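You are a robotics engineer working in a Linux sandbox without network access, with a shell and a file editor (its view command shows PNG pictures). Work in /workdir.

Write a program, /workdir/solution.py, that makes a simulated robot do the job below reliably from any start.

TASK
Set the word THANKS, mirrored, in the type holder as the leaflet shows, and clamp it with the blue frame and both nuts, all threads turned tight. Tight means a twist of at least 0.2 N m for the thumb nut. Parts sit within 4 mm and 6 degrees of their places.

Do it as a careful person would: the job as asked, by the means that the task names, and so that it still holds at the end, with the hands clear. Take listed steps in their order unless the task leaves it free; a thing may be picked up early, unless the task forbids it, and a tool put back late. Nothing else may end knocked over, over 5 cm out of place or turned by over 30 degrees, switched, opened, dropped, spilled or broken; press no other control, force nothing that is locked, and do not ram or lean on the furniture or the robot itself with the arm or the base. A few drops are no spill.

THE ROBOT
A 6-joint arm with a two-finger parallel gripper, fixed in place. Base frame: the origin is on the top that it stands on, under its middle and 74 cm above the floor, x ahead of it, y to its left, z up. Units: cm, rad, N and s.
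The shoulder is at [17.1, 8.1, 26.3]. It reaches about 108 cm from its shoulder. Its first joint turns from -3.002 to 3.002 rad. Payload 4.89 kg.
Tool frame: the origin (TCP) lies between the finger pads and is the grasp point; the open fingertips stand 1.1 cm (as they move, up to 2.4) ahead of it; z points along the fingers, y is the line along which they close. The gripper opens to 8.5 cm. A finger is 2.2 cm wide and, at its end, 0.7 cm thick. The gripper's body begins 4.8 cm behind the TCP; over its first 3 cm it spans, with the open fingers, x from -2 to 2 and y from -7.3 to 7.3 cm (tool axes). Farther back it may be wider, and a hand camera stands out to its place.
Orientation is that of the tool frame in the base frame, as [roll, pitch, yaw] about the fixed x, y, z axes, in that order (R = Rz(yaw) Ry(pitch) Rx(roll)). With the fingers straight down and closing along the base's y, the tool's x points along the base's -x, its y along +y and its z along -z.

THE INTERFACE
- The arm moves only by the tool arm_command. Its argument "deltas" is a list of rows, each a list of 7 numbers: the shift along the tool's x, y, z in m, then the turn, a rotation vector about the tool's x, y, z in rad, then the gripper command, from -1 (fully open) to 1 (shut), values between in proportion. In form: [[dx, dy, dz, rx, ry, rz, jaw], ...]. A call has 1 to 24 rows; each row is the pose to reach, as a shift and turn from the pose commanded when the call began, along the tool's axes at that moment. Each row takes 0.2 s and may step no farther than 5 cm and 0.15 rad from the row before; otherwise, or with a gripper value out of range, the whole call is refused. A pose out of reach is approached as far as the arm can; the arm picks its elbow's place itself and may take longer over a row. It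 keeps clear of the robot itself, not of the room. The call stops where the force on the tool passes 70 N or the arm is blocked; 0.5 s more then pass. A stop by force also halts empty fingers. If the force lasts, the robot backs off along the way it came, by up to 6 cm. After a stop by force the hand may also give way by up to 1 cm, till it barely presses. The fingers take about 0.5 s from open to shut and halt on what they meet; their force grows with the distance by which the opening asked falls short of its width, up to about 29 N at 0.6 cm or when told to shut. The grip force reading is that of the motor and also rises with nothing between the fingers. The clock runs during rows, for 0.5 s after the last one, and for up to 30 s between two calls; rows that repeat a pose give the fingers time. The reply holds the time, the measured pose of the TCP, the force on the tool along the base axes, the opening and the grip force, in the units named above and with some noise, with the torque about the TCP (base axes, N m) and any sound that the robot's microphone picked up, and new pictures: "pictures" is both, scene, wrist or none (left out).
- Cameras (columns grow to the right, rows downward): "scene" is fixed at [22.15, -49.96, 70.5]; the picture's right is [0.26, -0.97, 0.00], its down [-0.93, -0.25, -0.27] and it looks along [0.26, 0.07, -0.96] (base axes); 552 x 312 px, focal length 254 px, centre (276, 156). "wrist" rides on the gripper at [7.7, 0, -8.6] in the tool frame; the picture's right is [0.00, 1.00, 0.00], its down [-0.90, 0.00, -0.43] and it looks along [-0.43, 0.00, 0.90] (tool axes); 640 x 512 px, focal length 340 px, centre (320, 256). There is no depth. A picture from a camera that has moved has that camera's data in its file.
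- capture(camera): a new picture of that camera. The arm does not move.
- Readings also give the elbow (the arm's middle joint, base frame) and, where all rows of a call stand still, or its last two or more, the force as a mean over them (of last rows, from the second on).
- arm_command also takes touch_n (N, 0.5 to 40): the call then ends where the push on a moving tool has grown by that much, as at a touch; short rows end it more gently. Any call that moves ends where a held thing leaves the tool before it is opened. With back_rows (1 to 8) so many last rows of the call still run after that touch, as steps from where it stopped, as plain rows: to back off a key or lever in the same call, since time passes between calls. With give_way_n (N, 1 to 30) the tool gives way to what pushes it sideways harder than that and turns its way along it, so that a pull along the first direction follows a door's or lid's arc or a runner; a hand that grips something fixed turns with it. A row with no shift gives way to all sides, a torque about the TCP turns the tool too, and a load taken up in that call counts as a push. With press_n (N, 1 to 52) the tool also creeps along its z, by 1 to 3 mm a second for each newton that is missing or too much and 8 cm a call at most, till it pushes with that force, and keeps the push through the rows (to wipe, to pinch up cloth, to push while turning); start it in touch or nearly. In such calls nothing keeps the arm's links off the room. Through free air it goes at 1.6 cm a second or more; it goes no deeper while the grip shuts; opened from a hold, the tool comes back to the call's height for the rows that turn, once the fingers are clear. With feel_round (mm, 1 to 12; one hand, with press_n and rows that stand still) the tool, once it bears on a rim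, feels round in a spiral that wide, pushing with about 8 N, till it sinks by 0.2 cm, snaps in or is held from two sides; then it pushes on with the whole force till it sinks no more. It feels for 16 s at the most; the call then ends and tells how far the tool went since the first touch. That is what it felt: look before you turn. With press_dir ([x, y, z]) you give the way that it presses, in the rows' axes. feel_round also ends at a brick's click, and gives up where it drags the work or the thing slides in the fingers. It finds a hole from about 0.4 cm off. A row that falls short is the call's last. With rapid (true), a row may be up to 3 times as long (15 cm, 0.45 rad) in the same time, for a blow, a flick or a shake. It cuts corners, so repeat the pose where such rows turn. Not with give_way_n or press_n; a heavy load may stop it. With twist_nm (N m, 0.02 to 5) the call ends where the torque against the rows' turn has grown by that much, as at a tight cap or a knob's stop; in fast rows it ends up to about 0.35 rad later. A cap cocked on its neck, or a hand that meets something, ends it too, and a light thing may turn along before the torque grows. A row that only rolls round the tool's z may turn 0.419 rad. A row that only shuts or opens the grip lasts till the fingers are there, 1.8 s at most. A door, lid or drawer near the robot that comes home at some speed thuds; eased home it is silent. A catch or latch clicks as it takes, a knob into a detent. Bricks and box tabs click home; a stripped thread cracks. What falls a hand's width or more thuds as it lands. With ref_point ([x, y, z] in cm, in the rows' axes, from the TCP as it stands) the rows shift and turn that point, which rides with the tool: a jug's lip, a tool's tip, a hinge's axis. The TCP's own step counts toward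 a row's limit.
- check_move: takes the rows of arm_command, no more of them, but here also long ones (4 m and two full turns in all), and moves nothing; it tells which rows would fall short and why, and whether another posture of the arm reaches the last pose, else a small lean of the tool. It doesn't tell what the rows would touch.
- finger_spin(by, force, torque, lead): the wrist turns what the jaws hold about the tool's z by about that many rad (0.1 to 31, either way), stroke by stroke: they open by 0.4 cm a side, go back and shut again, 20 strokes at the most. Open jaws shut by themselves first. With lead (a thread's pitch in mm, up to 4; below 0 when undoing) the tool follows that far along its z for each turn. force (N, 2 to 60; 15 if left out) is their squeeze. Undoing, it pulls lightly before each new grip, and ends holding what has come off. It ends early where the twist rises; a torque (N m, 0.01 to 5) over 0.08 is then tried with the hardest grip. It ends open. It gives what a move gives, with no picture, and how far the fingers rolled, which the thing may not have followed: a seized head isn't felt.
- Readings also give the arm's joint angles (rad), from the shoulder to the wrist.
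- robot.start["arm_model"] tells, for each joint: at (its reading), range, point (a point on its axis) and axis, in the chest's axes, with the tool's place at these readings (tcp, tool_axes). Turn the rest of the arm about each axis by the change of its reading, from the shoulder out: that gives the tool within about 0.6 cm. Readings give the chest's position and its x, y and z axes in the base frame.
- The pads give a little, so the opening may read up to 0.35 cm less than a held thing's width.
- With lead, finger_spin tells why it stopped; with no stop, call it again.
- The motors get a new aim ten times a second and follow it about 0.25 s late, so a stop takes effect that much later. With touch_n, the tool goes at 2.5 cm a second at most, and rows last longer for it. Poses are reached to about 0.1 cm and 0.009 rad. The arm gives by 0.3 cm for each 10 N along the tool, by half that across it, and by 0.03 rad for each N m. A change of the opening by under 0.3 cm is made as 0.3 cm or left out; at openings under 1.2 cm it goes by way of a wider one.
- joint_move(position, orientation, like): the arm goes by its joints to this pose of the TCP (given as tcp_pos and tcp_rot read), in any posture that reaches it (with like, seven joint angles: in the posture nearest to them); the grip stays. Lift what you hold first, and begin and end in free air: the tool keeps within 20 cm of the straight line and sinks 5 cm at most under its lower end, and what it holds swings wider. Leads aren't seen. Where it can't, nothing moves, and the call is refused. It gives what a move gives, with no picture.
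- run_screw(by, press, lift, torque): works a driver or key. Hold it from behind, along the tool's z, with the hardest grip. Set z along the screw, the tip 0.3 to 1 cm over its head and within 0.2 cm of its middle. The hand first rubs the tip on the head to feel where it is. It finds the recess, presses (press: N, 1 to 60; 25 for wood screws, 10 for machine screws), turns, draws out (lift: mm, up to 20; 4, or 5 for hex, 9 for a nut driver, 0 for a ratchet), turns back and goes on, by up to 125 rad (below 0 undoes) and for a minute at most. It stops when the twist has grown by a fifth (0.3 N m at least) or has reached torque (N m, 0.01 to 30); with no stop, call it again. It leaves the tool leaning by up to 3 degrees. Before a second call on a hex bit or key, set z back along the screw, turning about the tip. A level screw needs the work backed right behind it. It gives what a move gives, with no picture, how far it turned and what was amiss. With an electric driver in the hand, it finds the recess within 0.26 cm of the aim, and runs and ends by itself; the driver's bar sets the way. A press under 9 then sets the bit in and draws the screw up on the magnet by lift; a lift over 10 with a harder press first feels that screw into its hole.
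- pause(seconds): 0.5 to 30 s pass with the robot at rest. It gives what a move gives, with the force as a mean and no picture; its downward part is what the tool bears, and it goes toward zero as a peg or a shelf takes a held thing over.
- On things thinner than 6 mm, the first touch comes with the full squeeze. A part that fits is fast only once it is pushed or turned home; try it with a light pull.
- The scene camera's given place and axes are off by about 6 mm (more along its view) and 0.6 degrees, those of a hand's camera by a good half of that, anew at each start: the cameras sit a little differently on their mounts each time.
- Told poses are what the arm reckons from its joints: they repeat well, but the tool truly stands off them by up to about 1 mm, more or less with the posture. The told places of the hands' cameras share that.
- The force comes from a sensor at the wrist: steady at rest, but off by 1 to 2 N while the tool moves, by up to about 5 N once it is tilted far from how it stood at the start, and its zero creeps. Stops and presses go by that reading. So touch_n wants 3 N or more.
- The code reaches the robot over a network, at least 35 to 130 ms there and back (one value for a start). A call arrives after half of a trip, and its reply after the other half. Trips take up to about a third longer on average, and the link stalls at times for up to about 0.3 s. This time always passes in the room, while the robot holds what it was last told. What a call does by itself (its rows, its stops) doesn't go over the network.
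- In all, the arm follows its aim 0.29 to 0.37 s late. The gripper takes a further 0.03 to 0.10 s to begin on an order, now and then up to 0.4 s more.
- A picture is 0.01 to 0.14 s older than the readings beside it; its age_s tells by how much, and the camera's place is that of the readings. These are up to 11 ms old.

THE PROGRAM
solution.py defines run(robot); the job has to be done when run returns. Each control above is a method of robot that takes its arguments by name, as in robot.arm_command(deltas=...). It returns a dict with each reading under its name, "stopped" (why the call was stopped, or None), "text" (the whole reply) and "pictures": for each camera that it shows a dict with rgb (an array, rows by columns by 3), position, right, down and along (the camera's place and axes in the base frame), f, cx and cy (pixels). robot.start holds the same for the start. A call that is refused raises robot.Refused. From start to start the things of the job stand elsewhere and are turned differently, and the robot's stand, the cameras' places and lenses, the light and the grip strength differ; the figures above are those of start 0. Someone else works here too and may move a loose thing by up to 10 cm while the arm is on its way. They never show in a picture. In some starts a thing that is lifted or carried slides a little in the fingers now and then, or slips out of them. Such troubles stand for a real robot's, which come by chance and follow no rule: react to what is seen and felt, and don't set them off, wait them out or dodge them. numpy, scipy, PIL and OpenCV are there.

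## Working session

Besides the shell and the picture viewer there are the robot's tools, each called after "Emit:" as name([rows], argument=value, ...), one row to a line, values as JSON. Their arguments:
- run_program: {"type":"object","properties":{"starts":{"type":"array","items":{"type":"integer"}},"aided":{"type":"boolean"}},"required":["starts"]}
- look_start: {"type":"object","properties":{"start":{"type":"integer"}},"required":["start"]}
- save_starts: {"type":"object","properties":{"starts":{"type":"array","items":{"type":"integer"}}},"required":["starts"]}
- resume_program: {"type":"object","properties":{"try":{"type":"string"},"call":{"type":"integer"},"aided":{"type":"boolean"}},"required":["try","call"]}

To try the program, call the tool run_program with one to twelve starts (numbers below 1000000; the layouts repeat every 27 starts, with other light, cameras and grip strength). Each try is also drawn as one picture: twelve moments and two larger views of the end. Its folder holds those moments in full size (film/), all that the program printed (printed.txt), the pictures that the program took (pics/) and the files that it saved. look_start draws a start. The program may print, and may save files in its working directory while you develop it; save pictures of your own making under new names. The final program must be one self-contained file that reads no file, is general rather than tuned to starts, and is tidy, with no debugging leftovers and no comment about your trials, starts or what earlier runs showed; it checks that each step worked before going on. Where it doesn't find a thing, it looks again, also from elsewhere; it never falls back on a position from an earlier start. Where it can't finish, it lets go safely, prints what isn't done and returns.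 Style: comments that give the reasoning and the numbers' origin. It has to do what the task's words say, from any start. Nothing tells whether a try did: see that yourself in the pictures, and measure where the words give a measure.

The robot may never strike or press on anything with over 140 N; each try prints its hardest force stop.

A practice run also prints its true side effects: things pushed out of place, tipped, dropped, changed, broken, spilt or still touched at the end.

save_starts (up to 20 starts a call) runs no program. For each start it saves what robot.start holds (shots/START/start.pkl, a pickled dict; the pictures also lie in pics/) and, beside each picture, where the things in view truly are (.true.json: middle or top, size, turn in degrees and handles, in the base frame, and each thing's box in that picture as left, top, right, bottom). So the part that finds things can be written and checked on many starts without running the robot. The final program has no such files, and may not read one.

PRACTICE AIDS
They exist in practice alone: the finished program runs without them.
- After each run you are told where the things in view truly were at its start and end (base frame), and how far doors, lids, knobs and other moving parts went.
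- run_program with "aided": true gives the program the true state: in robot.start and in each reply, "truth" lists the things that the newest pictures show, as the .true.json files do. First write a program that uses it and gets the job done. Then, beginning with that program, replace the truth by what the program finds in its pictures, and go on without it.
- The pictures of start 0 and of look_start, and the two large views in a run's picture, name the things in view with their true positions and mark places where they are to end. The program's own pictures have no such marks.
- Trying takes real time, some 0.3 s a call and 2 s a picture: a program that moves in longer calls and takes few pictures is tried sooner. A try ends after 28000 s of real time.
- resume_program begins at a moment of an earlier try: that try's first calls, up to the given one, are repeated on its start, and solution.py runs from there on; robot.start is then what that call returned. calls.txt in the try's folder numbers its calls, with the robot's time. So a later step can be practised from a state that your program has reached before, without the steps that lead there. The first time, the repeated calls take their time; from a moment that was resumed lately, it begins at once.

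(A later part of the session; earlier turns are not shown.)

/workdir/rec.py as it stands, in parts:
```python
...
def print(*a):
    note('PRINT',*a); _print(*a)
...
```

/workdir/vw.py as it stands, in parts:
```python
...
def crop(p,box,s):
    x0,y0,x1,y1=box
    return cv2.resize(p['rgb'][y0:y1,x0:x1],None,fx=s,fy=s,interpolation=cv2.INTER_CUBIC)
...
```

View /workdir/tmp/ends.png

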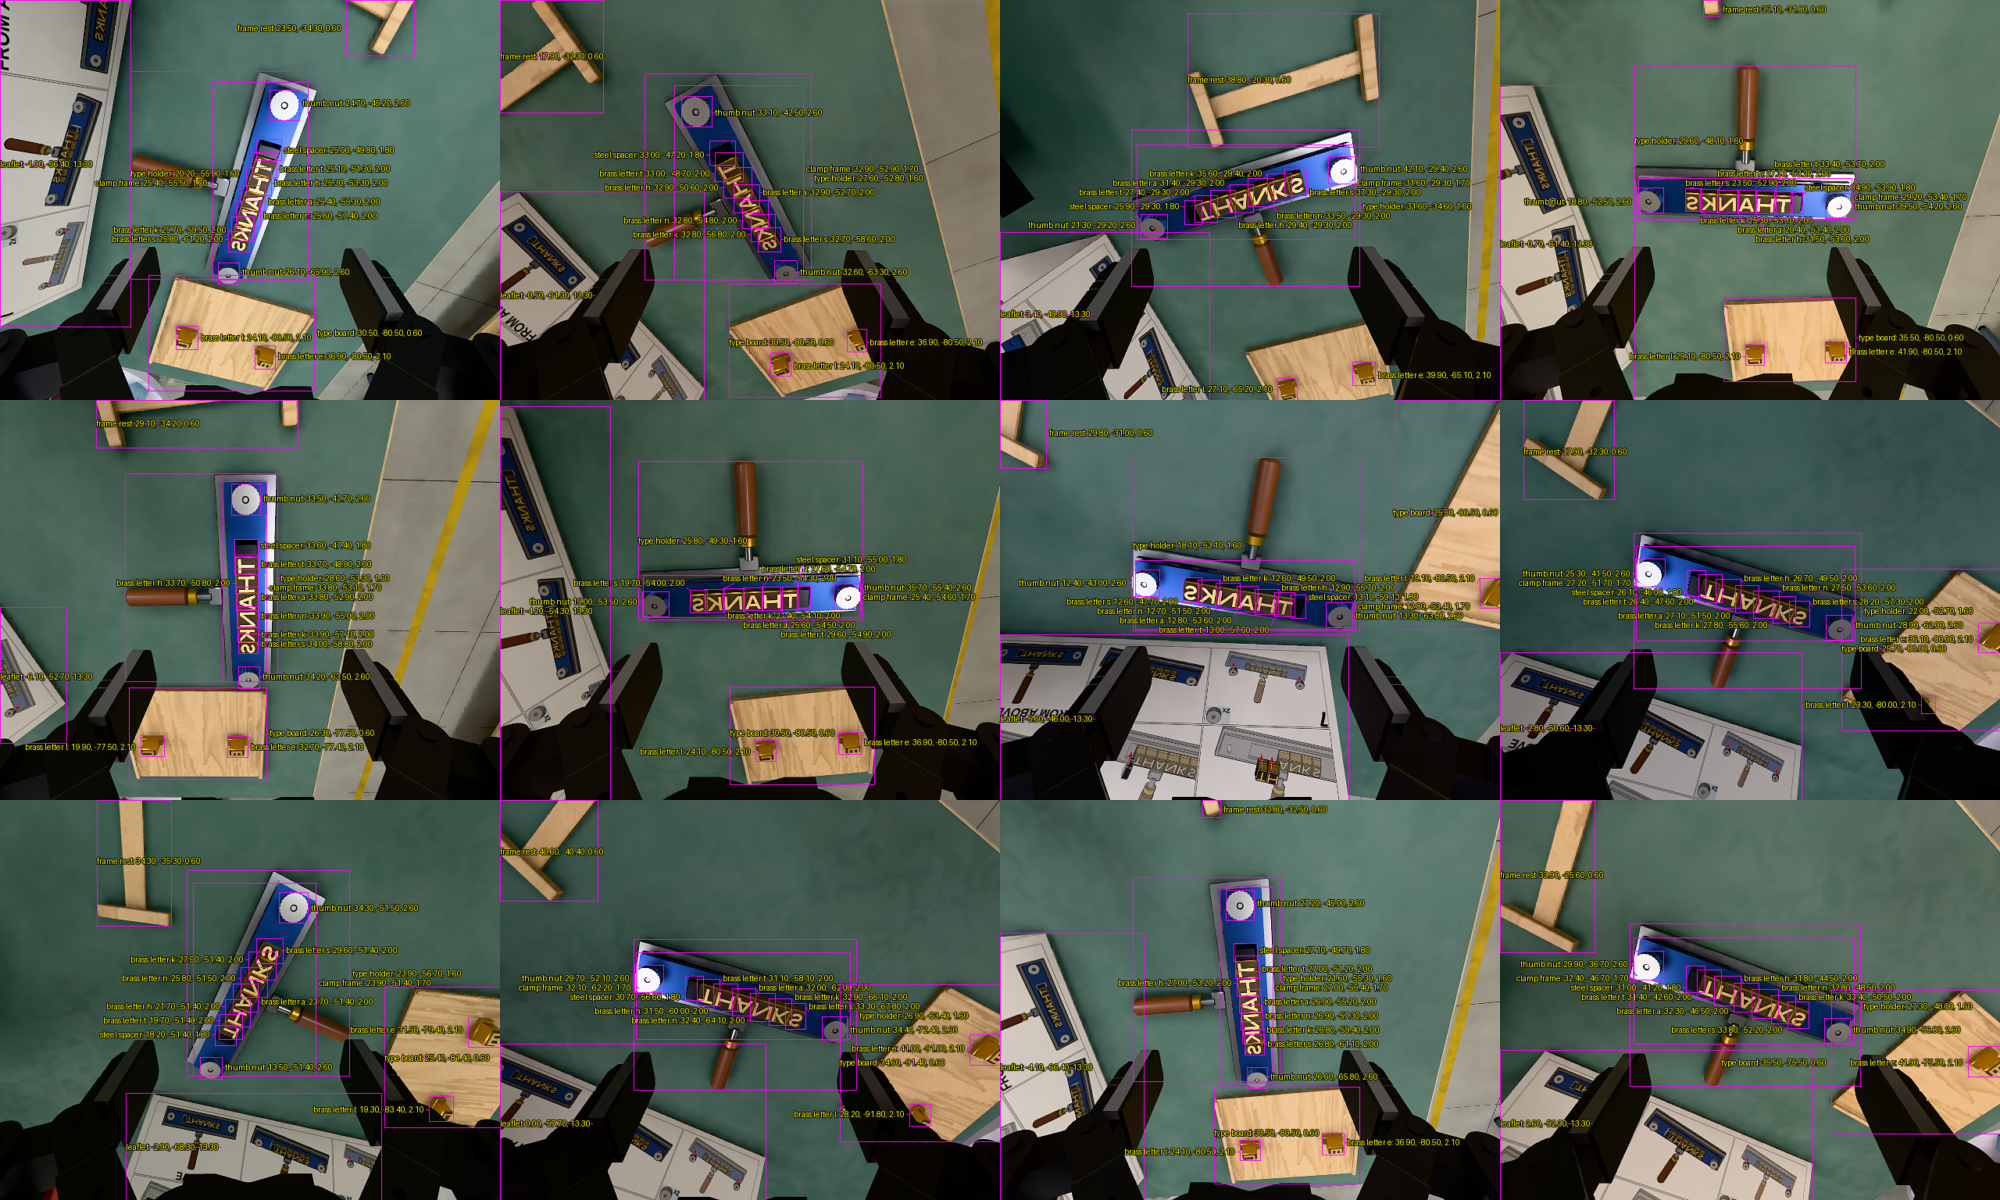

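Emit:
run_program(starts=[212,213,214,215,216,217,218,219,220,221,222,223])

```text
start 212: the program ran to its end; ended at 1222 s after 554 calls; force stops 0; side effects: none; picture: runs/037_start212/film.png
truly, at the start (base frame, cm): type holder middle [20.9, -65.8, 1.6], turned 81.0 degrees; brass letter s middle [34.7, -66.4, 1.3], turned 90.0 degrees; brass letter k middle [46.3, -55.2, 1.3], turned -6.0 degrees; brass letter n middle [45.8, -91.1, 1.3], turned -79.0 degrees; brass letter a middle [39.4, -60.6, 1.3], turned 129.0 degrees; brass letter h middle [18.5, -89.5, 1.3], turned -89.0 degrees; brass letter t middle [44.8, -80.2, 1.3], turned 158.0 degrees; steel spacer middle [27.4, -97.7, 1.9], turned -168.0 degrees; clamp frame middle [33.6, -41.7, 1.5], turned 153.0 degrees; thumb nut middle [3.3, -41.0, 0.7], turned -86.0 degrees; thumb nut middle [47.6, -61.1, 0.7], turned 127.0 degrees; frame rest middle [33.6, -41.7, 0.6], turned 153.0 degrees; nesting box lid middle [26.5, -11.0, 0.7], turned 92.0 degrees
truly, at the end (base frame, cm): type holder middle [20.9, -65.8, 1.6], turned 81.0 degrees; brass letter s middle [25.3, -72.2, 2.0], turned 81.0 degrees; brass letter k middle [25.5, -70.5, 2.0], turned 81.0 degrees; brass letter n middle [25.9, -68.4, 2.0], turned -99.0 degrees; brass letter a middle [26.2, -66.4, 2.0], turned 81.0 degrees; brass letter h middle [26.5, -64.3, 2.0], turned -99.0 degrees; brass letter t middle [26.7, -62.4, 2.0], turned 81.0 degrees; steel spacer middle [27.0, -60.8, 1.8], turned -99.0 degrees; clamp frame middle [26.2, -66.6, 1.7], turned 81.0 degrees; thumb nut middle [27.7, -56.3, 2.6], turned 74.0 degrees; thumb nut middle [24.6, -76.8, 2.6], turned -155.0 degrees; frame rest middle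 [33.6, -41.7, 0.6], turned 153.0 degrees; brass letter l middle [24.1, -90.5, 2.1], turned 90.0 degrees; type board middle [30.5, -90.5, 0.6], turned 90.0 degrees; brass letter e middle [36.9, -90.5, 2.1], turned 90.0 degrees; leaflet middle [-3.4, -72.1, 13.3], turned 88.0 degrees
Trying again: the A could not be gripped.
THANKS is set and clamped, and both nuts are tight.

start 213: the program ran to its end; ended at 1072 s after 481 calls; force stops 0; side effects: none; picture: runs/037_start213/film.png
truly, at the start (base frame, cm): type holder middle [29.4, -48.9, 1.6], turned 108.0 degrees; brass letter s middle [52.7, -84.8, 1.3], turned 140.0 degrees; brass letter k middle [42.5, -82.3, 2.1], turned 174.0 degrees; brass letter n middle [50.5, -64.5, 1.3], turned -147.0 degrees; brass letter a middle [43.2, -69.2, 2.1], turned 116.0 degrees; brass letter h middle [44.5, -60.1, 1.3], turned 25.0 degrees; brass letter t middle [47.0, -51.2, 1.3], turned 35.0 degrees; steel spacer middle [21.8, -73.6, 1.1], turned 3.0 degrees; clamp frame middle [33.1, -27.3, 1.5], turned 176.0 degrees; thumb nut middle [37.2, -17.2, 0.7], turned 53.0 degrees; thumb nut middle [41.8, -10.5, 0.7], turned -158.0 degrees; nesting box lid middle [31.5, 4.0, 0.7], turned 92.0 degrees; frame rest middle [33.1, -27.3, 0.6], turned 176.0 degrees; nesting box lid middle [39.0, 18.5, 0.7], turned 94.0 degrees
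truly, at the end (base frame, cm): type holder middle [29.3, -48.6, 1.6], turned 109.0 degrees; brass letter s middle [36.0, -52.3, 2.0], turned 108.0 degrees; brass letter k middle [35.5, -50.6, 2.0], turned 108.0 degrees; brass letter n middle [34.9, -48.7, 2.0], turned -72.0 degrees; brass letter a middle [34.2, -46.7, 2.0], turned 108.0 degrees; brass letter h middle [33.5, -44.8, 2.0], turned 108.0 degrees; brass letter t middle [32.9, -42.9, 2.0], turned 108.0 degrees; steel spacer middle [32.4, -41.4, 1.8], turned 108.0 degrees; clamp frame middle [34.3, -46.9, 1.7], turned 108.0 degrees; thumb nut middle [37.5, -56.8, 2.6], turned 31.0 degrees; thumb nut middle [30.9, -37.0, 2.6], turned -91.0 degrees; frame rest middle [33.1, -27.3, 0.6], turned 176.0 degrees; brass letter e middle [41.9, -75.5, 2.1], turned 90.0 degrees; type board middle [35.5, -75.5, 0.6], turned 90.0 degrees; brass letter l middle [29.1, -75.5, 2.1], turned 90.0 degrees; leaflet middle [2.3, -51.6, 13.3], turned 81.0 degrees
THANKS is set and clamped, and both nuts are tight.

start 214: the program ran to its end; ended at 1153 s after 499 calls; force stops 0; side effects: none; picture: runs/037_start214/film.png
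truly, at the start (base frame, cm): type holder middle [33.2, -49.5, 1.6], turned -2.0 degrees; brass letter s middle [43.9, -66.0, 1.3], turned -76.0 degrees; brass letter k middle [20.9, -68.2, 1.3], turned -86.0 degrees; brass letter n middle [49.5, -65.3, 1.3], turned 18.0 degrees; brass letter a middle [29.7, -71.1, 2.1], turned -105.0 degrees; brass letter h middle [32.7, -91.9, 1.3], turned -40.0 degrees; brass letter t middle [52.8, -87.5, 1.3], turned 9.0 degrees; steel spacer middle [36.4, -63.9, 1.1], turned -44.0 degrees; clamp frame middle [36.5, -29.3, 1.5], turned -159.0 degrees; thumb nut middle [35.8, -17.9, 0.7], turned -26.0 degrees; thumb nut middle [15.4, -35.8, 0.7], turned -126.0 degrees; leaflet middle [2.3, -61.5, 13.3], turned 96.0 degrees; brass letter l middle [29.1, -80.5, 2.1], turned 90.0 degrees; frame rest middle [36.5, -29.3, 0.6], turned -159.0 degrees; type board middle [35.5, -80.5, 0.6], turned 90.0 degrees; brass letter e middle [41.9, -80.5, 2.1], turned 90.0 degrees
truly, at the end (base frame, cm): type holder middle [33.2, -49.2, 1.6], turned -2.0 degrees; brass letter s middle [27.4, -54.3, 2.0], turned 178.0 degrees; brass letter k middle [29.2, -54.3, 2.0], turned -2.0 degrees; brass letter n middle [31.2, -54.3, 2.0], turned 178.0 degrees; brass letter a middle [33.3, -54.4, 2.0], turned -2.0 degrees; brass letter h middle [35.4, -54.5, 2.0], turned 178.0 degrees; brass letter t middle [37.3, -54.5, 2.0], turned -2.0 degrees; steel spacer middle [38.8, -54.6, 1.8], turned 178.0 degrees; clamp frame middle [33.2, -54.5, 1.7], turned 178.0 degrees; thumb nut middle [43.5, -54.7, 2.6], turned -35.0 degrees; thumb nut middle [22.7, -54.1, 2.6], turned -83.0 degrees; frame rest middle [36.5, -29.3, 0.6], turned -159.0 degrees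; brass letter e middle [41.9, -80.5, 2.1], turned 90.0 degrees; brass letter l middle [29.1, -80.5, 2.1], turned 90.0 degrees; type board middle [35.5, -80.5, 0.6], turned 90.0 degrees; leaflet middle [2.3, -61.5, 13.3], turned 96.0 degrees
THANKS is set and clamped, and both nuts are tight.

start 215: the program ran to its end; ended at 1112 s after 468 calls; force stops 0; side effects: none; picture: runs/037_start215/film.png
truly, at the start (base frame, cm): type holder middle [25.3, -47.3, 1.6], turned -165.0 degrees; brass letter s middle [22.8, -61.6, 1.3], turned 67.0 degrees; brass letter k middle [45.7, -80.9, 1.3], turned -107.0 degrees; brass letter n middle [43.3, -54.3, 1.3], turned -55.0 degrees; brass letter a middle [43.4, -62.3, 1.3], turned 100.0 degrees; brass letter h middle [22.2, -87.6, 1.3], turned -36.0 degrees; brass letter t middle [15.6, -77.3, 1.3], turned 176.0 degrees; steel spacer middle [12.9, -72.2, 1.1], turned 169.0 degrees; clamp frame middle [20.1, -26.4, 1.5], turned 148.0 degrees; thumb nut middle [46.4, -16.6, 0.7], turned 176.0 degrees; thumb nut middle [41.3, -30.5, 0.7], turned 138.0 degrees; brass letter l middle [24.1, -75.5, 2.1], turned 90.0 degrees; type board middle [30.5, -75.5, 0.6], turned 90.0 degrees; leaflet middle [-4.2, -48.6, 13.3], turned 91.0 degrees; brass letter e middle [36.9, -75.5, 2.1], turned 90.0 degrees; frame rest middle [20.1, -26.4, 0.6], turned 148.0 degrees
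truly, at the end (base frame, cm): type holder middle [25.2, -46.8, 1.6], turned -165.0 degrees; brass letter s middle [29.4, -40.3, 2.0], turned -166.0 degrees; brass letter k middle [27.7, -40.7, 2.0], turned -166.0 degrees; brass letter n middle [25.7, -41.2, 2.0], turned 15.0 degrees; brass letter a middle [23.7, -41.8, 2.0], turned -166.0 degrees; brass letter h middle [21.7, -42.3, 2.0], turned 15.0 degrees; brass letter t middle [19.8, -42.8, 2.0], turned -165.0 degrees; steel spacer middle [18.3, -43.2, 1.8], turned -166.0 degrees; clamp frame middle [23.9, -41.7, 1.7], turned 14.0 degrees; thumb nut middle [34.0, -39.1, 2.6], turned -121.0 degrees; thumb nut middle [13.9, -44.4, 2.6], turned 58.0 degrees; frame rest middle [20.1, -26.4, 0.6], turned 148.0 degrees; leaflet middle [-4.2, -48.6, 13.3], turned 91.0 degrees; brass letter l middle [24.1, -75.5, 2.1], turned 90.0 degrees; type board middle [30.5, -75.5, 0.6], turned 90.0 degrees; brass letter e middle [36.9, -75.5, 2.1], turned 90.0 degrees
THANKS is set and clamped, and both nuts are tight.

start 216: the program ran to its end; ended at 1428 s after 646 calls; force stops 0; side effects: none; picture: runs/037_start216/film.png
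truly, at the start (base frame, cm): type holder middle [26.6, -53.4, 1.6], turned 2.0 degrees; brass letter k middle [45.0, -65.2, 1.3], turned 54.0 degrees; clamp frame middle [29.3, -36.4, 1.5], turned 170.0 degrees; thumb nut middle [38.1, -25.2, 0.7], turned -1.0 degrees; thumb nut middle [47.0, -45.9, 0.7], turned 129.0 degrees; frame rest middle [29.3, -36.4, 0.6], turned 170.0 degrees; nesting box lid middle [26.5, -1.0, 0.7], turned 92.0 degrees
truly, at the end (base frame, cm): type holder middle [26.5, -53.0, 1.6], turned 2.0 degrees; brass letter s middle [21.1, -58.5, 2.0], turned -178.0 degrees; brass letter k middle [22.8, -58.4, 2.0], turned 2.0 degrees; brass letter n middle [24.9, -58.3, 2.0], turned 2.0 degrees; brass letter a middle [27.0, -58.2, 2.0], turned 2.0 degrees; brass letter h middle [29.0, -58.1, 2.0], turned -178.0 degrees; brass letter t middle [31.0, -58.0, 2.0], turned 2.0 degrees; steel spacer middle [32.5, -58.0, 1.8], turned -177.0 degrees; clamp frame middle [26.8, -58.3, 1.7], turned 2.0 degrees; thumb nut middle [37.2, -57.8, 2.6], turned 12.0 degrees; thumb nut middle [16.4, -58.7, 2.6], turned 14.0 degrees; frame rest middle [29.3, -36.4, 0.6], turned 170.0 degrees; leaflet middle [0.0, -57.9, 13.3], turned 96.0 degrees; brass letter l middle [24.1, -80.5, 2.1], turned 90.0 degrees; type board middle [30.5, -80.5, 0.6], turned 90.0 degrees; brass letter e middle [36.9, -80.5, 2.1], turned 90.0 degrees
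Trying again: the S slipped out of the fingers.
Trying again: the A slipped out of the fingers.
Trying again: the A slipped out of the fingers.
THANKS is set and clamped, and both nuts are tight.

start 217: the program ran to its end; ended at 1181 s after 522 calls; force stops 0; side effects: none; picture: runs/037_start217/film.png
truly, at the start (base frame, cm): type holder middle [22.5, -60.9, 1.6], turned 87.0 degrees; brass letter s middle [29.5, -78.5, 2.1], turned -156.0 degrees; brass letter k middle [43.6, -67.2, 1.3], turned 129.0 degrees; brass letter n middle [46.3, -87.8, 1.3], turned 63.0 degrees; brass letter a middle [35.9, -49.6, 1.3], turned -24.0 degrees; brass letter h middle [14.8, -84.0, 1.3], turned -14.0 degrees; brass letter t middle [40.8, -60.1, 1.3], turned -59.0 degrees; steel spacer middle [34.8, -97.6, 1.1], turned 33.0 degrees; clamp frame middle [35.9, -38.4, 1.5], turned -180.0 degrees; thumb nut middle [17.6, -43.3, 0.7], turned 120.0 degrees; thumb nut middle [47.6, -29.7, 0.7], turned -107.0 degrees; leaflet middle [-2.4, -53.9, 13.3], turned 101.0 degrees; frame rest middle [35.9, -38.4, 0.6], turned -180.0 degrees
truly, at the end (base frame, cm): type holder middle [22.5, -60.8, 1.6], turned 88.0 degrees; brass letter s middle [27.6, -66.7, 2.0], turned 88.0 degrees; brass letter k middle [27.6, -65.0, 2.0], turned 88.0 degrees; brass letter n middle [27.7, -62.9, 2.0], turned 88.0 degrees; brass letter a middle [27.8, -60.8, 2.0], turned 88.0 degrees; brass letter h middle [27.9, -58.8, 2.0], turned -92.0 degrees; brass letter t middle [28.0, -56.8, 2.0], turned 88.0 degrees; steel spacer middle [28.0, -55.3, 1.8], turned -92.0 degrees; clamp frame middle [27.9, -61.0, 1.7], turned -92.0 degrees; thumb nut middle [27.3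, -71.4, 2.6], turned 46.0 degrees; thumb nut middle [28.2, -50.7, 2.6], turned -126.0 degrees; frame rest middle [35.9, -38.4, 0.6], turned -180.0 degrees; leaflet middle [-2.4, -53.9, 13.3], turned 101.0 degrees; brass letter l middle [24.1, -85.5, 2.1], turned 90.0 degrees; type board middle [30.5, -85.5, 0.6], turned 90.0 degrees; brass letter e middle [36.9, -85.5, 2.1], turned 90.0 degrees
THANKS is set and clamped, and both nuts are tight.

start 218: the program ran to its end; ended at 1294 s after 583 calls; force stops 0; side effects: none; picture: runs/037_start218/film.png
truly, at the start (base frame, cm): type holder middle [29.3, -63.8, 1.6], turned -101.0 degrees; brass letter s middle [46.0, -70.8, 1.3], turned 51.0 degrees; brass letter k middle [17.6, -92.1, 1.3], turned 93.0 degrees; brass letter n middle [45.8, -84.8, 1.3], turned -149.0 degrees; brass letter a middle [12.5, -84.3, 1.3], turned 21.0 degrees; brass letter h middle [32.1, -92.6, 2.1], turned -28.0 degrees; brass letter t middle [6.4, -82.4, 1.3], turned 0.0 degrees; steel spacer middle [38.5, -85.5, 1.9], turned 152.0 degrees; clamp frame middle [35.9, -44.7, 1.5], turned 179.0 degrees; thumb nut middle [32.1, -37.6, 0.7], turned -61.0 degrees; thumb nut middle [35.5, -26.2, 0.7], turned -113.0 degrees; frame rest middle [35.9, -44.7, 0.6], turned 179.0 degrees; leaflet middle [-0.2, -58.0, 13.3], turned 91.0 degrees; nesting box lid middle [26.5, -11.0, 0.7], turned 92.0 degrees
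truly, at the end (base frame, cm): type holder middle [29.3, -63.7, 1.6], turned -101.0 degrees; brass letter s middle [25.2, -57.1, 2.0], turned 79.0 degrees; brass letter k middle [24.9, -58.8, 2.0], turned -101.0 degrees; brass letter n middle [24.5, -60.8, 2.0], turned 79.0 degrees; brass letter a middle [24.1, -62.9, 2.0], turned -101.0 degrees; brass letter h middle [23.7, -64.9, 2.0], turned -101.0 degrees; brass letter t middle [23.3, -66.8, 2.0], turned -101.0 degrees; steel spacer middle [23.0, -68.4, 1.8], turned -102.0 degrees; clamp frame middle [24.1, -62.7, 1.7], turned 79.0 degrees; thumb nut middle [22.1, -72.9, 2.6], turned 137.0 degrees; thumb nut middle [26.1, -52.5, 2.6], turned 40.0 degrees; frame rest middle [35.9, -44.7, 0.6], turned 179.0 degrees; leaflet middle [-0.2, -58.0, 13.3], turned 91.0 degrees; brass letter l middle [27.3, -91.2, 2.1], turned 94.0 degrees; type board middle [33.7, -90.8, 0.6], turned 94.0 degrees; brass letter e middle [40.0, -90.3, 2.1], turned 94.0 degrees
THANKS is set and clamped, and both nuts are tight.

start 219: the program ran to its end; ended at 1477 s after 658 calls; force stops 0; side effects: none; picture: runs/037_start219/film.png
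truly, at the start (base frame, cm): type holder middle [22.5, -54.2, 1.6], turned -61.0 degrees; brass letter s middle [41.5, -70.1, 1.3], turned 143.0 degrees; brass letter k middle [42.4, -79.6, 1.3], turned -77.0 degrees; brass letter n middle [42.8, -85.9, 1.3], turned -85.0 degrees; brass letter a middle [39.5, -65.4, 1.3], turned -67.0 degrees; brass letter h middle [11.1, -89.2, 1.3], turned -73.0 degrees; brass letter t middle [11.1, -84.5, 1.3], turned 91.0 degrees; steel spacer middle [26.2, -93.3, 1.1], turned -5.0 degrees; clamp frame middle [28.5, -31.6, 1.5], turned -162.0 degrees; thumb nut middle [25.1, -11.8, 0.7], turned 28.0 degrees; thumb nut middle [41.2, -43.8, 0.7], turned -131.0 degrees; leaflet middle [-3.4, -65.4, 13.3], turned 93.0 degrees; brass letter l middle [19.1, -80.5, 2.1], turned 90.0 degrees
truly, at the end (base frame, cm): type holder middle [22.6, -54.0, 1.6], turned -60.0 degrees; brass letter s middle [15.3, -51.7, 2.0], turned 120.0 degrees; brass letter k middle [16.1, -53.2, 2.0], turned -60.0 degrees; brass letter n middle [17.1, -55.0, 2.0], turned -60.0 degrees; brass letter a middle [18.2, -56.8, 2.0], turned -60.0 degrees; brass letter h middle [19.2, -58.6, 2.0], turned 120.0 degrees; brass letter t middle [20.1, -60.3, 2.0], turned -60.0 degrees; steel spacer middle [20.9, -61.6, 1.8], turned 119.0 degrees; clamp frame middle [18.0, -56.7, 1.7], turned 120.0 degrees; thumb nut middle [23.2, -65.6, 2.6], turned -86.0 degrees; thumb nut middle [13.0, -47.5, 2.6], turned 104.0 degrees; leaflet middle [-3.4, -65.4, 13.3], turned 93.0 degrees; frame rest middle [28.5, -31.6, 0.6], turned -162.0 degrees; brass letter l middle [19.1, -80.5, 2.1], turned 90.0 degrees; type board middle [25.5, -80.5, 0.6], turned 90.0 degrees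; brass letter e middle [31.9, -80.5, 2.1], turned 90.0 degrees
Trying again: the spacer slipped out of the fingers.
THANKS is set and clamped, and both nuts are tight.

start 220: the program ran to its end; ended at 1283 s after 583 calls; force stops 0; side effects: none; picture: runs/037_start220/film.png
truly, at the start (base frame, cm): type holder middle [35.8, -55.3, 1.6], turned 174.0 degrees; brass letter s middle [47.6, -84.8, 1.3], turned 16.0 degrees; brass letter k middle [5.2, -80.9, 1.3], turned 72.0 degrees; brass letter n middle [10.6, -56.1, 1.3], turned -86.0 degrees; brass letter a middle [18.6, -47.6, 1.3], turned 161.0 degrees; brass letter h middle [14.8, -72.6, 1.3], turned 19.0 degrees; brass letter t middle [31.3, -79.1, 2.1], turned 52.0 degrees; steel spacer middle [18.5, -93.0, 1.1], turned 114.0 degrees; clamp frame middle [24.0, -34.5, 1.5], turned -170.0 degrees; thumb nut middle [43.5, -25.5, 0.7], turned -1.0 degrees; thumb nut middle [40.5, -37.1, 0.7], turned 4.0 degrees; leaflet middle [-3.5, -56.0, 13.3], turned 89.0 degrees; frame rest middle [24.0, -34.5, 0.6], turned -170.0 degrees; brass letter l middle [24.7, -77.5, 2.1], turned 89.0 degrees
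truly, at the end (base frame, cm): type holder middle [35.8, -55.1, 1.6], turned 175.0 degrees; brass letter s middle [42.0, -50.3, 2.0], turned 175.0 degrees; brass letter k middle [40.2, -50.2, 2.0], turned 175.0 degrees; brass letter n middle [38.2, -50.0, 2.0], turned 175.0 degrees; brass letter a middle [36.1, -49.8, 2.0], turned 175.0 degrees; brass letter h middle [34.1, -49.6, 2.0], turned -5.0 degrees; brass letter t middle [32.1, -49.5, 2.0], turned 175.0 degrees; steel spacer middle [30.6, -49.3, 1.8], turned 175.0 degrees; clamp frame middle [36.3, -49.8, 1.7], turned -5.0 degrees; thumb nut middle [46.7, -50.8, 2.6], turned 159.0 degrees; thumb nut middle [25.9, -48.9, 2.6], turned 42.0 degrees; frame rest middle [24.0, -34.5, 0.6], turned -170.0 degrees; brass letter e middle [37.5, -77.6, 2.1], turned 89.0 degrees; type board middle [31.1, -77.6, 0.6], turned 89.0 degrees; brass letter l middle [24.7, -77.5, 2.1], turned 89.0 degrees; leaflet middle [-3.5, -56.0, 13.3], turned 89.0 degrees
THANKS is set and clamped, and both nuts are tight.

start 221: the program ran to its end; ended at 1280 s after 579 calls; force stops 0; side effects: none; picture: runs/037_start221/film.png
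truly, at the start (base frame, cm): type holder middle [24.5, -58.2, 1.6], turned 93.0 degrees; brass letter s middle [21.6, -93.6, 2.1], turned -1.0 degrees; brass letter k middle [28.9, -95.9, 1.0], turned -76.0 degrees; brass letter n middle [16.5, -89.4, 2.1], turned 125.0 degrees; brass letter a middle [40.3, -66.0, 1.3], turned -124.0 degrees; brass letter h middle [40.3, -84.5, 1.3], turned 127.0 degrees; brass letter t middle [37.8, -50.3, 1.3], turned -178.0 degrees; steel spacer middle [43.8, -72.9, 1.1], turned -36.0 degrees; clamp frame middle [27.4, -34.0, 1.5], turned 159.0 degrees; thumb nut middle [48.0, -26.7, 0.7], turned 20.0 degrees; thumb nut middle [36.0, -24.5, 0.7], turned 159.0 degrees; leaflet middle [-4.1, -48.6, 13.3], turned 92.0 degrees; frame rest middle [27.4, -34.0, 0.6], turned 159.0 degrees
truly, at the end (base frame, cm): type holder middle [24.5, -58.1, 1.6], turned 93.0 degrees; brass letter s middle [30.0, -63.5, 2.0], turned 93.0 degrees; brass letter k middle [29.9, -61.7, 2.0], turned 93.0 degrees; brass letter n middle [29.8, -59.7, 2.0], turned 93.0 degrees; brass letter a middle [29.7, -57.6, 2.0], turned 93.0 degrees; brass letter h middle [29.6, -55.5, 2.0], turned 93.0 degrees; brass letter t middle [29.5, -53.6, 2.0], turned 93.0 degrees; steel spacer middle [29.4, -52.1, 1.8], turned -87.0 degrees; clamp frame middle [29.8, -57.9, 1.7], turned 93.0 degrees; thumb nut middle [30.3, -68.2, 2.6], turned 53.0 degrees; thumb nut middle [29.2, -47.5, 2.6], turned -105.0 degrees; frame rest middle [27.4, -34.0, 0.6], turned 159.0 degrees; brass letter e middle [29.9, -84.0, 2.1], turned 94.0 degrees; type board middle [23.6, -84.5, 0.6], turned 94.0 degrees; brass letter l middle [17.2, -84.9, 2.1], turned 94.0 degrees; leaflet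 middle [-4.1, -48.6, 13.3], turned 92.0 degrees
THANKS is set and clamped, and both nuts are tight.

start 222: the program ran to its end; ended at 1220 s after 562 calls; force stops 0; side effects: none; picture: runs/037_start222/film.png
truly, at the start (base frame, cm): type holder middle [23.2, -54.5, 1.6], turned 105.0 degrees; brass letter s middle [47.7, -69.3, 1.3], turned 98.0 degrees; brass letter k middle [26.6, -84.4, 2.1], turned -21.0 degrees; brass letter n middle [44.5, -80.5, 1.3], turned -170.0 degrees; brass letter a middle [10.2, -83.6, 1.3], turned -48.0 degrees; brass letter h middle [14.1, -77.9, 1.3], turned -94.0 degrees; brass letter t middle [18.1, -85.8, 1.3], turned 125.0 degrees; steel spacer middle [39.8, -61.9, 1.1], turned -91.0 degrees; clamp frame middle [21.2, -34.6, 1.5], turned -179.0 degrees; thumb nut middle [37.8, -32.9, 0.7], turned 89.0 degrees; thumb nut middle [30.5, -19.5, 0.7], turned -85.0 degrees; nesting box lid middle [26.5, -1.0, 0.7], turned 92.0 degrees; frame rest middle [21.2, -34.6, 0.6], turned -179.0 degrees; nesting box lid middle [34.0, 13.5, 0.7], turned 94.0 degrees; nesting box middle [26.0, 15.5, 1.2], turned 95.0 degrees
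truly, at the end (base frame, cm): type holder middle [23.3, -54.5, 1.6], turned 105.0 degrees; brass letter s middle [29.9, -58.6, 2.0], turned 105.0 degrees; brass letter k middle [29.4, -56.9, 2.0], turned 105.0 degrees; brass letter n middle [28.9, -54.9, 2.0], turned -75.0 degrees; brass letter a middle [28.3, -52.9, 2.0], turned 105.0 degrees; brass letter h middle [27.8, -50.9, 2.0], turned -75.0 degrees; brass letter t middle [27.3, -49.0, 2.0], turned 105.0 degrees; steel spacer middle [26.9, -47.5, 1.8], turned -75.0 degrees; clamp frame middle [28.4, -53.0, 1.7], turned -75.0 degrees; thumb nut middle [31.1, -63.1, 2.6], turned 156.0 degrees; thumb nut middle [25.6, -43.0, 2.6], turned 44.0 degrees; frame rest middle [21.2, -34.6, 0.6], turned -179.0 degrees; brass letter e middle [36.9, -80.5, 2.1], turned 90.0 degrees; type board middle [30.5, -80.5, 0.6], turned 90.0 degrees; brass letter l middle [24.1, -80.5, 2.1], turned 90.0 degrees; leaflet middle [-4.2, -46.3, 13.3], turned 87.0 degrees
Trying again: the frame slipped out of the fingers.
Trying again: the nut slipped out of the fingers.
Trying again: the nut slipped out of the fingers.
Trying again: the nut slipped out of the fingers.
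THANKS is set and clamped, and both nuts are tight.

start 223: the program ran to its end; ended at 1148 s after 502 calls; force stops 0; side effects: none; picture: runs/037_start223/film.png
truly, at the start (base frame, cm): type holder middle [38.1, -51.6, 1.6], turned -1.0 degrees; brass letter s middle [28.9, -74.8, 2.1], turned 11.0 degrees; brass letter k middle [47.0, -63.3, 1.3], turned 115.0 degrees; brass letter a middle [35.2, -81.5, 2.1], turned -91.0 degrees; brass letter h middle [21.7, -45.9, 1.3], turned 68.0 degrees; brass letter t middle [16.4, -64.1, 1.3], turned -148.0 degrees; steel spacer middle [37.3, -65.3, 1.1], turned -57.0 degrees; clamp frame middle [36.9, -33.2, 1.5], turned 156.0 degrees; thumb nut middle [46.2, -23.1, 0.7], turned 72.0 degrees; thumb nut middle [16.5, -30.5, 0.7], turned -26.0 degrees; frame rest middle [36.9, -33.2, 0.6], turned 156.0 degrees
truly, at the end (base frame, cm): type holder middle [38.1, -51.2, 1.6], turned -1.0 degrees; brass letter s middle [32.3, -56.3, 2.0], turned 178.0 degrees; brass letter k middle [34.0, -56.4, 2.0], turned -2.0 degrees; brass letter n middle [36.1, -56.5, 2.0], turned -2.0 degrees; brass letter a middle [38.2, -56.5, 2.0], turned -2.0 degrees; brass letter h middle [40.2, -56.5, 2.0], turned -2.0 degrees; brass letter t middle [42.2, -56.6, 2.0], turned -2.0 degrees; steel spacer middle [43.7, -56.6, 1.8], turned 179.0 degrees; clamp frame middle [38.0, -56.5, 1.7], turned -2.0 degrees; thumb nut middle [27.6, -56.2, 2.6], turned -71.0 degrees; thumb nut middle [48.4, -56.7, 2.6], turned 17.0 degrees; frame rest middle [36.9, -33.2, 0.6], turned 156.0 degrees; brass letter e middle [41.9, -80.5, 2.1], turned 90.0 degrees; type board middle [35.5, -80.5, 0.6], turned 90.0 degrees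; brass letter l middle [29.1, -80.5, 2.1], turned 90.0 degrees; leaflet middle [2.3, -53.3, 13.3], turned 90.0 degrees
THANKS is set and clamped, and both nuts are tight.
```

```bash
cd /workdir && cmp solution.py final_candidate2.py && echo same && wc -l solution.py && ls runs | tail -5 && ls runs/037 | head -20
```

```text
same
2017 solution.py
037_start219
037_start220
037_start221
037_start222
037_start223ls: cannot access 'runs/037': No such file or directory
```

Emit:
run_program(starts=[224,225,226])

```text
start 224: the program ran to its end; ended at 1388 s after 606 calls; force stops 0; side effects: none; picture: runs/038_start224/film.png
truly, at the start (base frame, cm): type holder middle [31.0, -62.8, 1.6], turned 2.0 degrees; brass letter s middle [30.5, -74.4, 1.3], turned -65.0 degrees; brass letter k middle [30.3, -82.5, 2.1], turned 64.0 degrees; brass letter n middle [28.0, -93.4, 2.1], turned -155.0 degrees; brass letter a middle [50.7, -48.7, 1.3], turned 61.0 degrees; brass letter h middle [52.8, -77.8, 1.3], turned 47.0 degrees; brass letter t middle [38.1, -50.4, 1.3], turned 176.0 degrees; steel spacer middle [24.9, -81.4, 1.9], turned -173.0 degrees; clamp frame middle [35.3, -35.5, 1.5], turned 171.0 degrees; thumb nut middle [36.4, -22.2, 0.7], turned -13.0 degrees; thumb nut middle [18.5, -24.6, 0.7], turned 74.0 degrees; frame rest middle [35.3, -35.5, 0.6], turned 171.0 degrees; nesting box lid middle [31.5, -6.0, 0.7], turned 92.0 degrees; nesting box lid middle [39.0, 8.5, 0.7], turned 94.0 degrees
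truly, at the end (base frame, cm): type holder middle [31.0, -62.5, 1.6], turned 2.0 degrees; brass letter s middle [25.5, -68.0, 2.0], turned -178.0 degrees; brass letter k middle [27.2, -67.9, 2.0], turned 2.0 degrees; brass letter n middle [29.3, -67.9, 2.0], turned 2.0 degrees; brass letter a middle [31.4, -67.8, 2.0], turned 2.0 degrees; brass letter h middle [33.4, -67.7, 2.0], turned 2.0 degrees; brass letter t middle [35.4, -67.7, 2.0], turned 2.0 degrees; steel spacer middle [36.9, -67.6, 1.8], turned -178.0 degrees; clamp frame middle [31.2, -67.9, 1.7], turned 2.0 degrees; thumb nut middle [20.8, -68.1, 2.6], turned -130.0 degrees; thumb nut middle [41.6, -67.4, 2.6], turned -26.0 degrees; brass letter l middle [25.6, -86.8, 2.1], turned 86.0 degrees; type board middle [31.9, -87.2, 0.6], turned 86.0 degrees; brass letter e middle [38.3, -87.7, 2.1], turned 86.0 degrees; leaflet middle [-0.4, -67.8, 13.3], turned 91.0 degrees
Trying again: the H slipped out of the fingers.
Trying again: the frame slipped out of the fingers.
Trying again: the nut slipped out of the fingers.
THANKS is set and clamped, and both nuts are tight.

start 225: the program ran to its end; ended at 1264 s after 595 calls; force stops 0; side effects: none; picture: runs/038_start225/film.png
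truly, at the start (base frame, cm): type holder middle [22.9, -53.2, 1.6], turned 101.0 degrees; brass letter s middle [28.2, -91.5, 1.6], turned -18.0 degrees; brass letter k middle [37.3, -62.0, 1.3], turned -142.0 degrees; brass letter n middle [41.6, -93.5, 1.3], turned -78.0 degrees; brass letter a middle [46.6, -80.9, 1.3], turned 164.0 degrees; brass letter h middle [37.1, -91.7, 1.3], turned -172.0 degrees; brass letter t middle [45.9, -59.4, 1.3], turned -85.0 degrees; steel spacer middle [15.1, -76.3, 1.1], turned -68.0 degrees; clamp frame middle [31.5, -30.5, 1.5], turned -156.0 degrees; thumb nut middle [40.5, -50.3, 0.7], turned -39.0 degrees; thumb nut middle [47.1, -53.1, 0.7], turned -176.0 degrees; leaflet middle [-2.8, -46.8, 13.3], turned 99.0 degrees
truly, at the end (base frame, cm): type holder middle [23.0, -53.1, 1.6], turned 101.0 degrees; brass letter s middle [29.3, -57.7, 2.0], turned -79.0 degrees; brass letter k middle [29.0, -55.9, 2.0], turned 101.0 degrees; brass letter n middle [28.6, -53.9, 2.0], turned -79.0 degrees; brass letter a middle [28.1, -51.9, 2.0], turned 101.0 degrees; brass letter h middle [27.7, -49.9, 2.0], turned -79.0 degrees; brass letter t middle [27.3, -47.9, 2.0], turned 101.0 degrees; steel spacer middle [27.0, -46.4, 1.8], turned 101.0 degrees; clamp frame middle [28.2, -52.0, 1.7], turned -79.0 degrees; thumb nut middle [26.1, -41.9, 2.6], turned 45.0 degrees; thumb nut middle [30.2, -62.3, 2.6], turned 164.0 degrees; frame rest middle [31.5, -30.5, 0.6], turned -156.0 degrees; brass letter e middle [36.9, -80.5, 2.1], turned 90.0 degrees; type board middle [30.5, -80.5, 0.6], turned 90.0 degrees; brass letter l middle [24.1, -80.5, 2.1], turned 90.0 degrees; leaflet middle [-2.8, -46.8, 13.3], turned 99.0 degrees
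Trying again: the K slipped out of the fingers.
Trying again: the N is no longer where it was seen.
THANKS is set and clamped, and both nuts are tight.

start 226: the program ran to its end; ended at 1295 s after 561 calls; force stops 0; side effects: none; picture: runs/038_start226/film.png
truly, at the start (base frame, cm): type holder middle [26.0, -52.1, 1.6], turned 89.0 degrees; brass letter s middle [26.1, -68.5, 1.3], turned 130.0 degrees; brass letter k middle [50.1, -49.4, 1.3], turned 63.0 degrees; brass letter a middle [52.7, -89.7, 1.3], turned 104.0 degrees; brass letter h middle [48.0, -57.9, 1.3], turned -171.0 degrees; brass letter t middle [42.0, -67.6, 1.3], turned 60.0 degrees; steel spacer middle [34.4, -69.0, 0.6], turned -134.0 degrees; clamp frame middle [33.7, -29.2, 1.5], turned -155.0 degrees; thumb nut middle [40.5, -41.2, 0.7], turned 25.0 degrees; thumb nut middle [41.0, -18.7, 0.7], turned -135.0 degrees; frame rest middle [33.7, -29.2, 0.6], turned -155.0 degrees; leaflet middle [2.7, -50.2, 13.3], turned 100.0 degrees
truly, at the end (base frame, cm): type holder middle [25.7, -52.0, 1.6], turned 89.0 degrees; brass letter s middle [30.8, -57.7, 2.0], turned 89.0 degrees; brass letter k middle [30.8, -56.0, 2.0], turned 89.0 degrees; brass letter n middle [30.9, -53.9, 2.0], turned -91.0 degrees; brass letter a middle [30.9, -51.8, 2.0], turned 89.0 degrees; brass letter h middle [31.0, -49.8, 2.0], turned 89.0 degrees; brass letter t middle [31.0, -47.8, 2.0], turned 89.0 degrees; steel spacer middle [31.0, -46.3, 1.8], turned -92.0 degrees; clamp frame middle [30.9, -52.0, 1.7], turned -91.0 degrees; thumb nut middle [30.7, -62.5, 2.6], turned 99.0 degrees; thumb nut middle [31.2, -41.7, 2.6], turned -126.0 degrees; frame rest middle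 [33.7, -29.2, 0.6], turned -155.0 degrees; leaflet middle [2.7, -50.2, 13.3], turned 100.0 degrees; brass letter l middle [29.1, -80.5, 2.1], turned 90.0 degrees; type board middle [35.5, -80.5, 0.6], turned 90.0 degrees
THANKS is set and clamped, and both nuts are tight.
```

```bash
cd /workdir && python3 -c "
from PIL import Image, ImageDraw
import glob
fs = sorted(glob.glob('runs/037_start*/film.png')) + sorted(glob.glob('runs/038_start*/film.png'))
print(len(fs), Image.open(fs[0]).size)
W,H=500,400
sheet=Image.new('RGB',(W*4,H*4),'white')
for i,f in enumerate(fs):
    im=Image.open(f).convert('RGB').crop((710,600,1210,1000))
    ImageDraw.Draw(im).text((5,5),f.split('/')[1],fill=(255,0,0))
    sheet.paste(im,((i%4)*W,(i//4)*H))
sheet.save('sheet_037_038.png')
"; for d in runs/036_* runs/037_* runs/038_*; do echo "== $d"; cat $d/printed.txt; done
```

```text
15 (1280, 1000)
== runs/036_start200
Trying again: the spacer slipped out of the fingers.
THANKS is set and clamped, and both nuts are tight.
== runs/036_start201
THANKS is set and clamped, and both nuts are tight.
== runs/036_start202
Trying again: the spacer slipped out of the fingers.
THANKS is set and clamped, and both nuts are tight.
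== runs/036_start203
Trying again: the S slipped out of the fingers.
Trying again: the frame slipped out of the fingers.
THANKS is set and clamped, and both nuts are tight.
== runs/036_start204
Trying again: the K slipped out of the fingers.
Trying again: the fingers stand out beside the K.
Trying again: the A slipped out of the fingers.
Trying again: the A could not be gripped.
Trying again: the frame slipped out of the fingers.
THANKS is set and clamped, and both nuts are tight.
== runs/036_start205
THANKS is set and clamped, and both nuts are tight.
== runs/036_start206
Trying again: the K could not be gripped.
Trying again: the fingers stand out beside the A.
Trying again: the frame slipped out of the fingers.
Trying again: the frame could not be gripped.
THANKS is set and clamped, and both nuts are tight.
== runs/036_start207
THANKS is set and clamped, and both nuts are tight.
== runs/036_start208
Trying again: the K is no longer where it was seen.
THANKS is set and clamped, and both nuts are tight.
== runs/036_start209
THANKS is set and clamped, and both nuts are tight.
== runs/036_start210
Trying again: the fingers stand out beside the K.
Trying again: the N slipped out of the fingers.
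Trying again: the letter slipped out of the fingers.
Trying again: the N slipped out of the fingers.
Trying again: the H slipped out of the fingers.
Trying again: the T is no longer where it was seen.
THANKS is set and clamped, and both nuts are tight.
== runs/036_start211
THANKS is set and clamped, and both nuts are tight.
== runs/037_start212
Trying again: the A could not be gripped.
THANKS is set and clamped, and both nuts are tight.
== runs/037_start213
THANKS is set and clamped, and both nuts are tight.
== runs/037_start214
THANKS is set and clamped, and both nuts are tight.
== runs/037_start215
THANKS is set and clamped, and both nuts are tight.
== runs/037_start216
Trying again: the S slipped out of the fingers.
Trying again: the A slipped out of the fingers.
Trying again: the A slipped out of the fingers.
THANKS is set and clamped, and both nuts are tight.
== runs/037_start217
THANKS is set and clamped, and both nuts are tight.
== runs/037_start218
THANKS is set and clamped, and both nuts are tight.
== runs/037_start219
Trying again: the spacer slipped out of the fingers.
THANKS is set and clamped, and both nuts are tight.
== runs/037_start220
THANKS is set and clamped, and both nuts are tight.
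== runs/037_start221
THANKS is set and clamped, and both nuts are tight.
== runs/037_start222
Trying again: the frame slipped out of the fingers.
Trying again: the nut slipped out of the fingers.
Trying again: the nut slipped out of the fingers.
Trying again: the nut slipped out of the fingers.
THANKS is set and clamped, and both nuts are tight.
== runs/037_start223
THANKS is set and clamped, and both nuts are tight.
== runs/038_start224
Trying again: the H slipped out of the fingers.
Trying again: the frame slipped out of the fingers.
Trying again: the nut slipped out of the fingers.
THANKS is set and clamped, and both nuts are tight.
== runs/038_start225
Trying again: the K slipped out of the fingers.
Trying again: the N is no longer where it was seen.
THANKS is set and clamped, and both nuts are tight.
== runs/038_start226
THANKS is set and clamped, and both nuts are tight.
```

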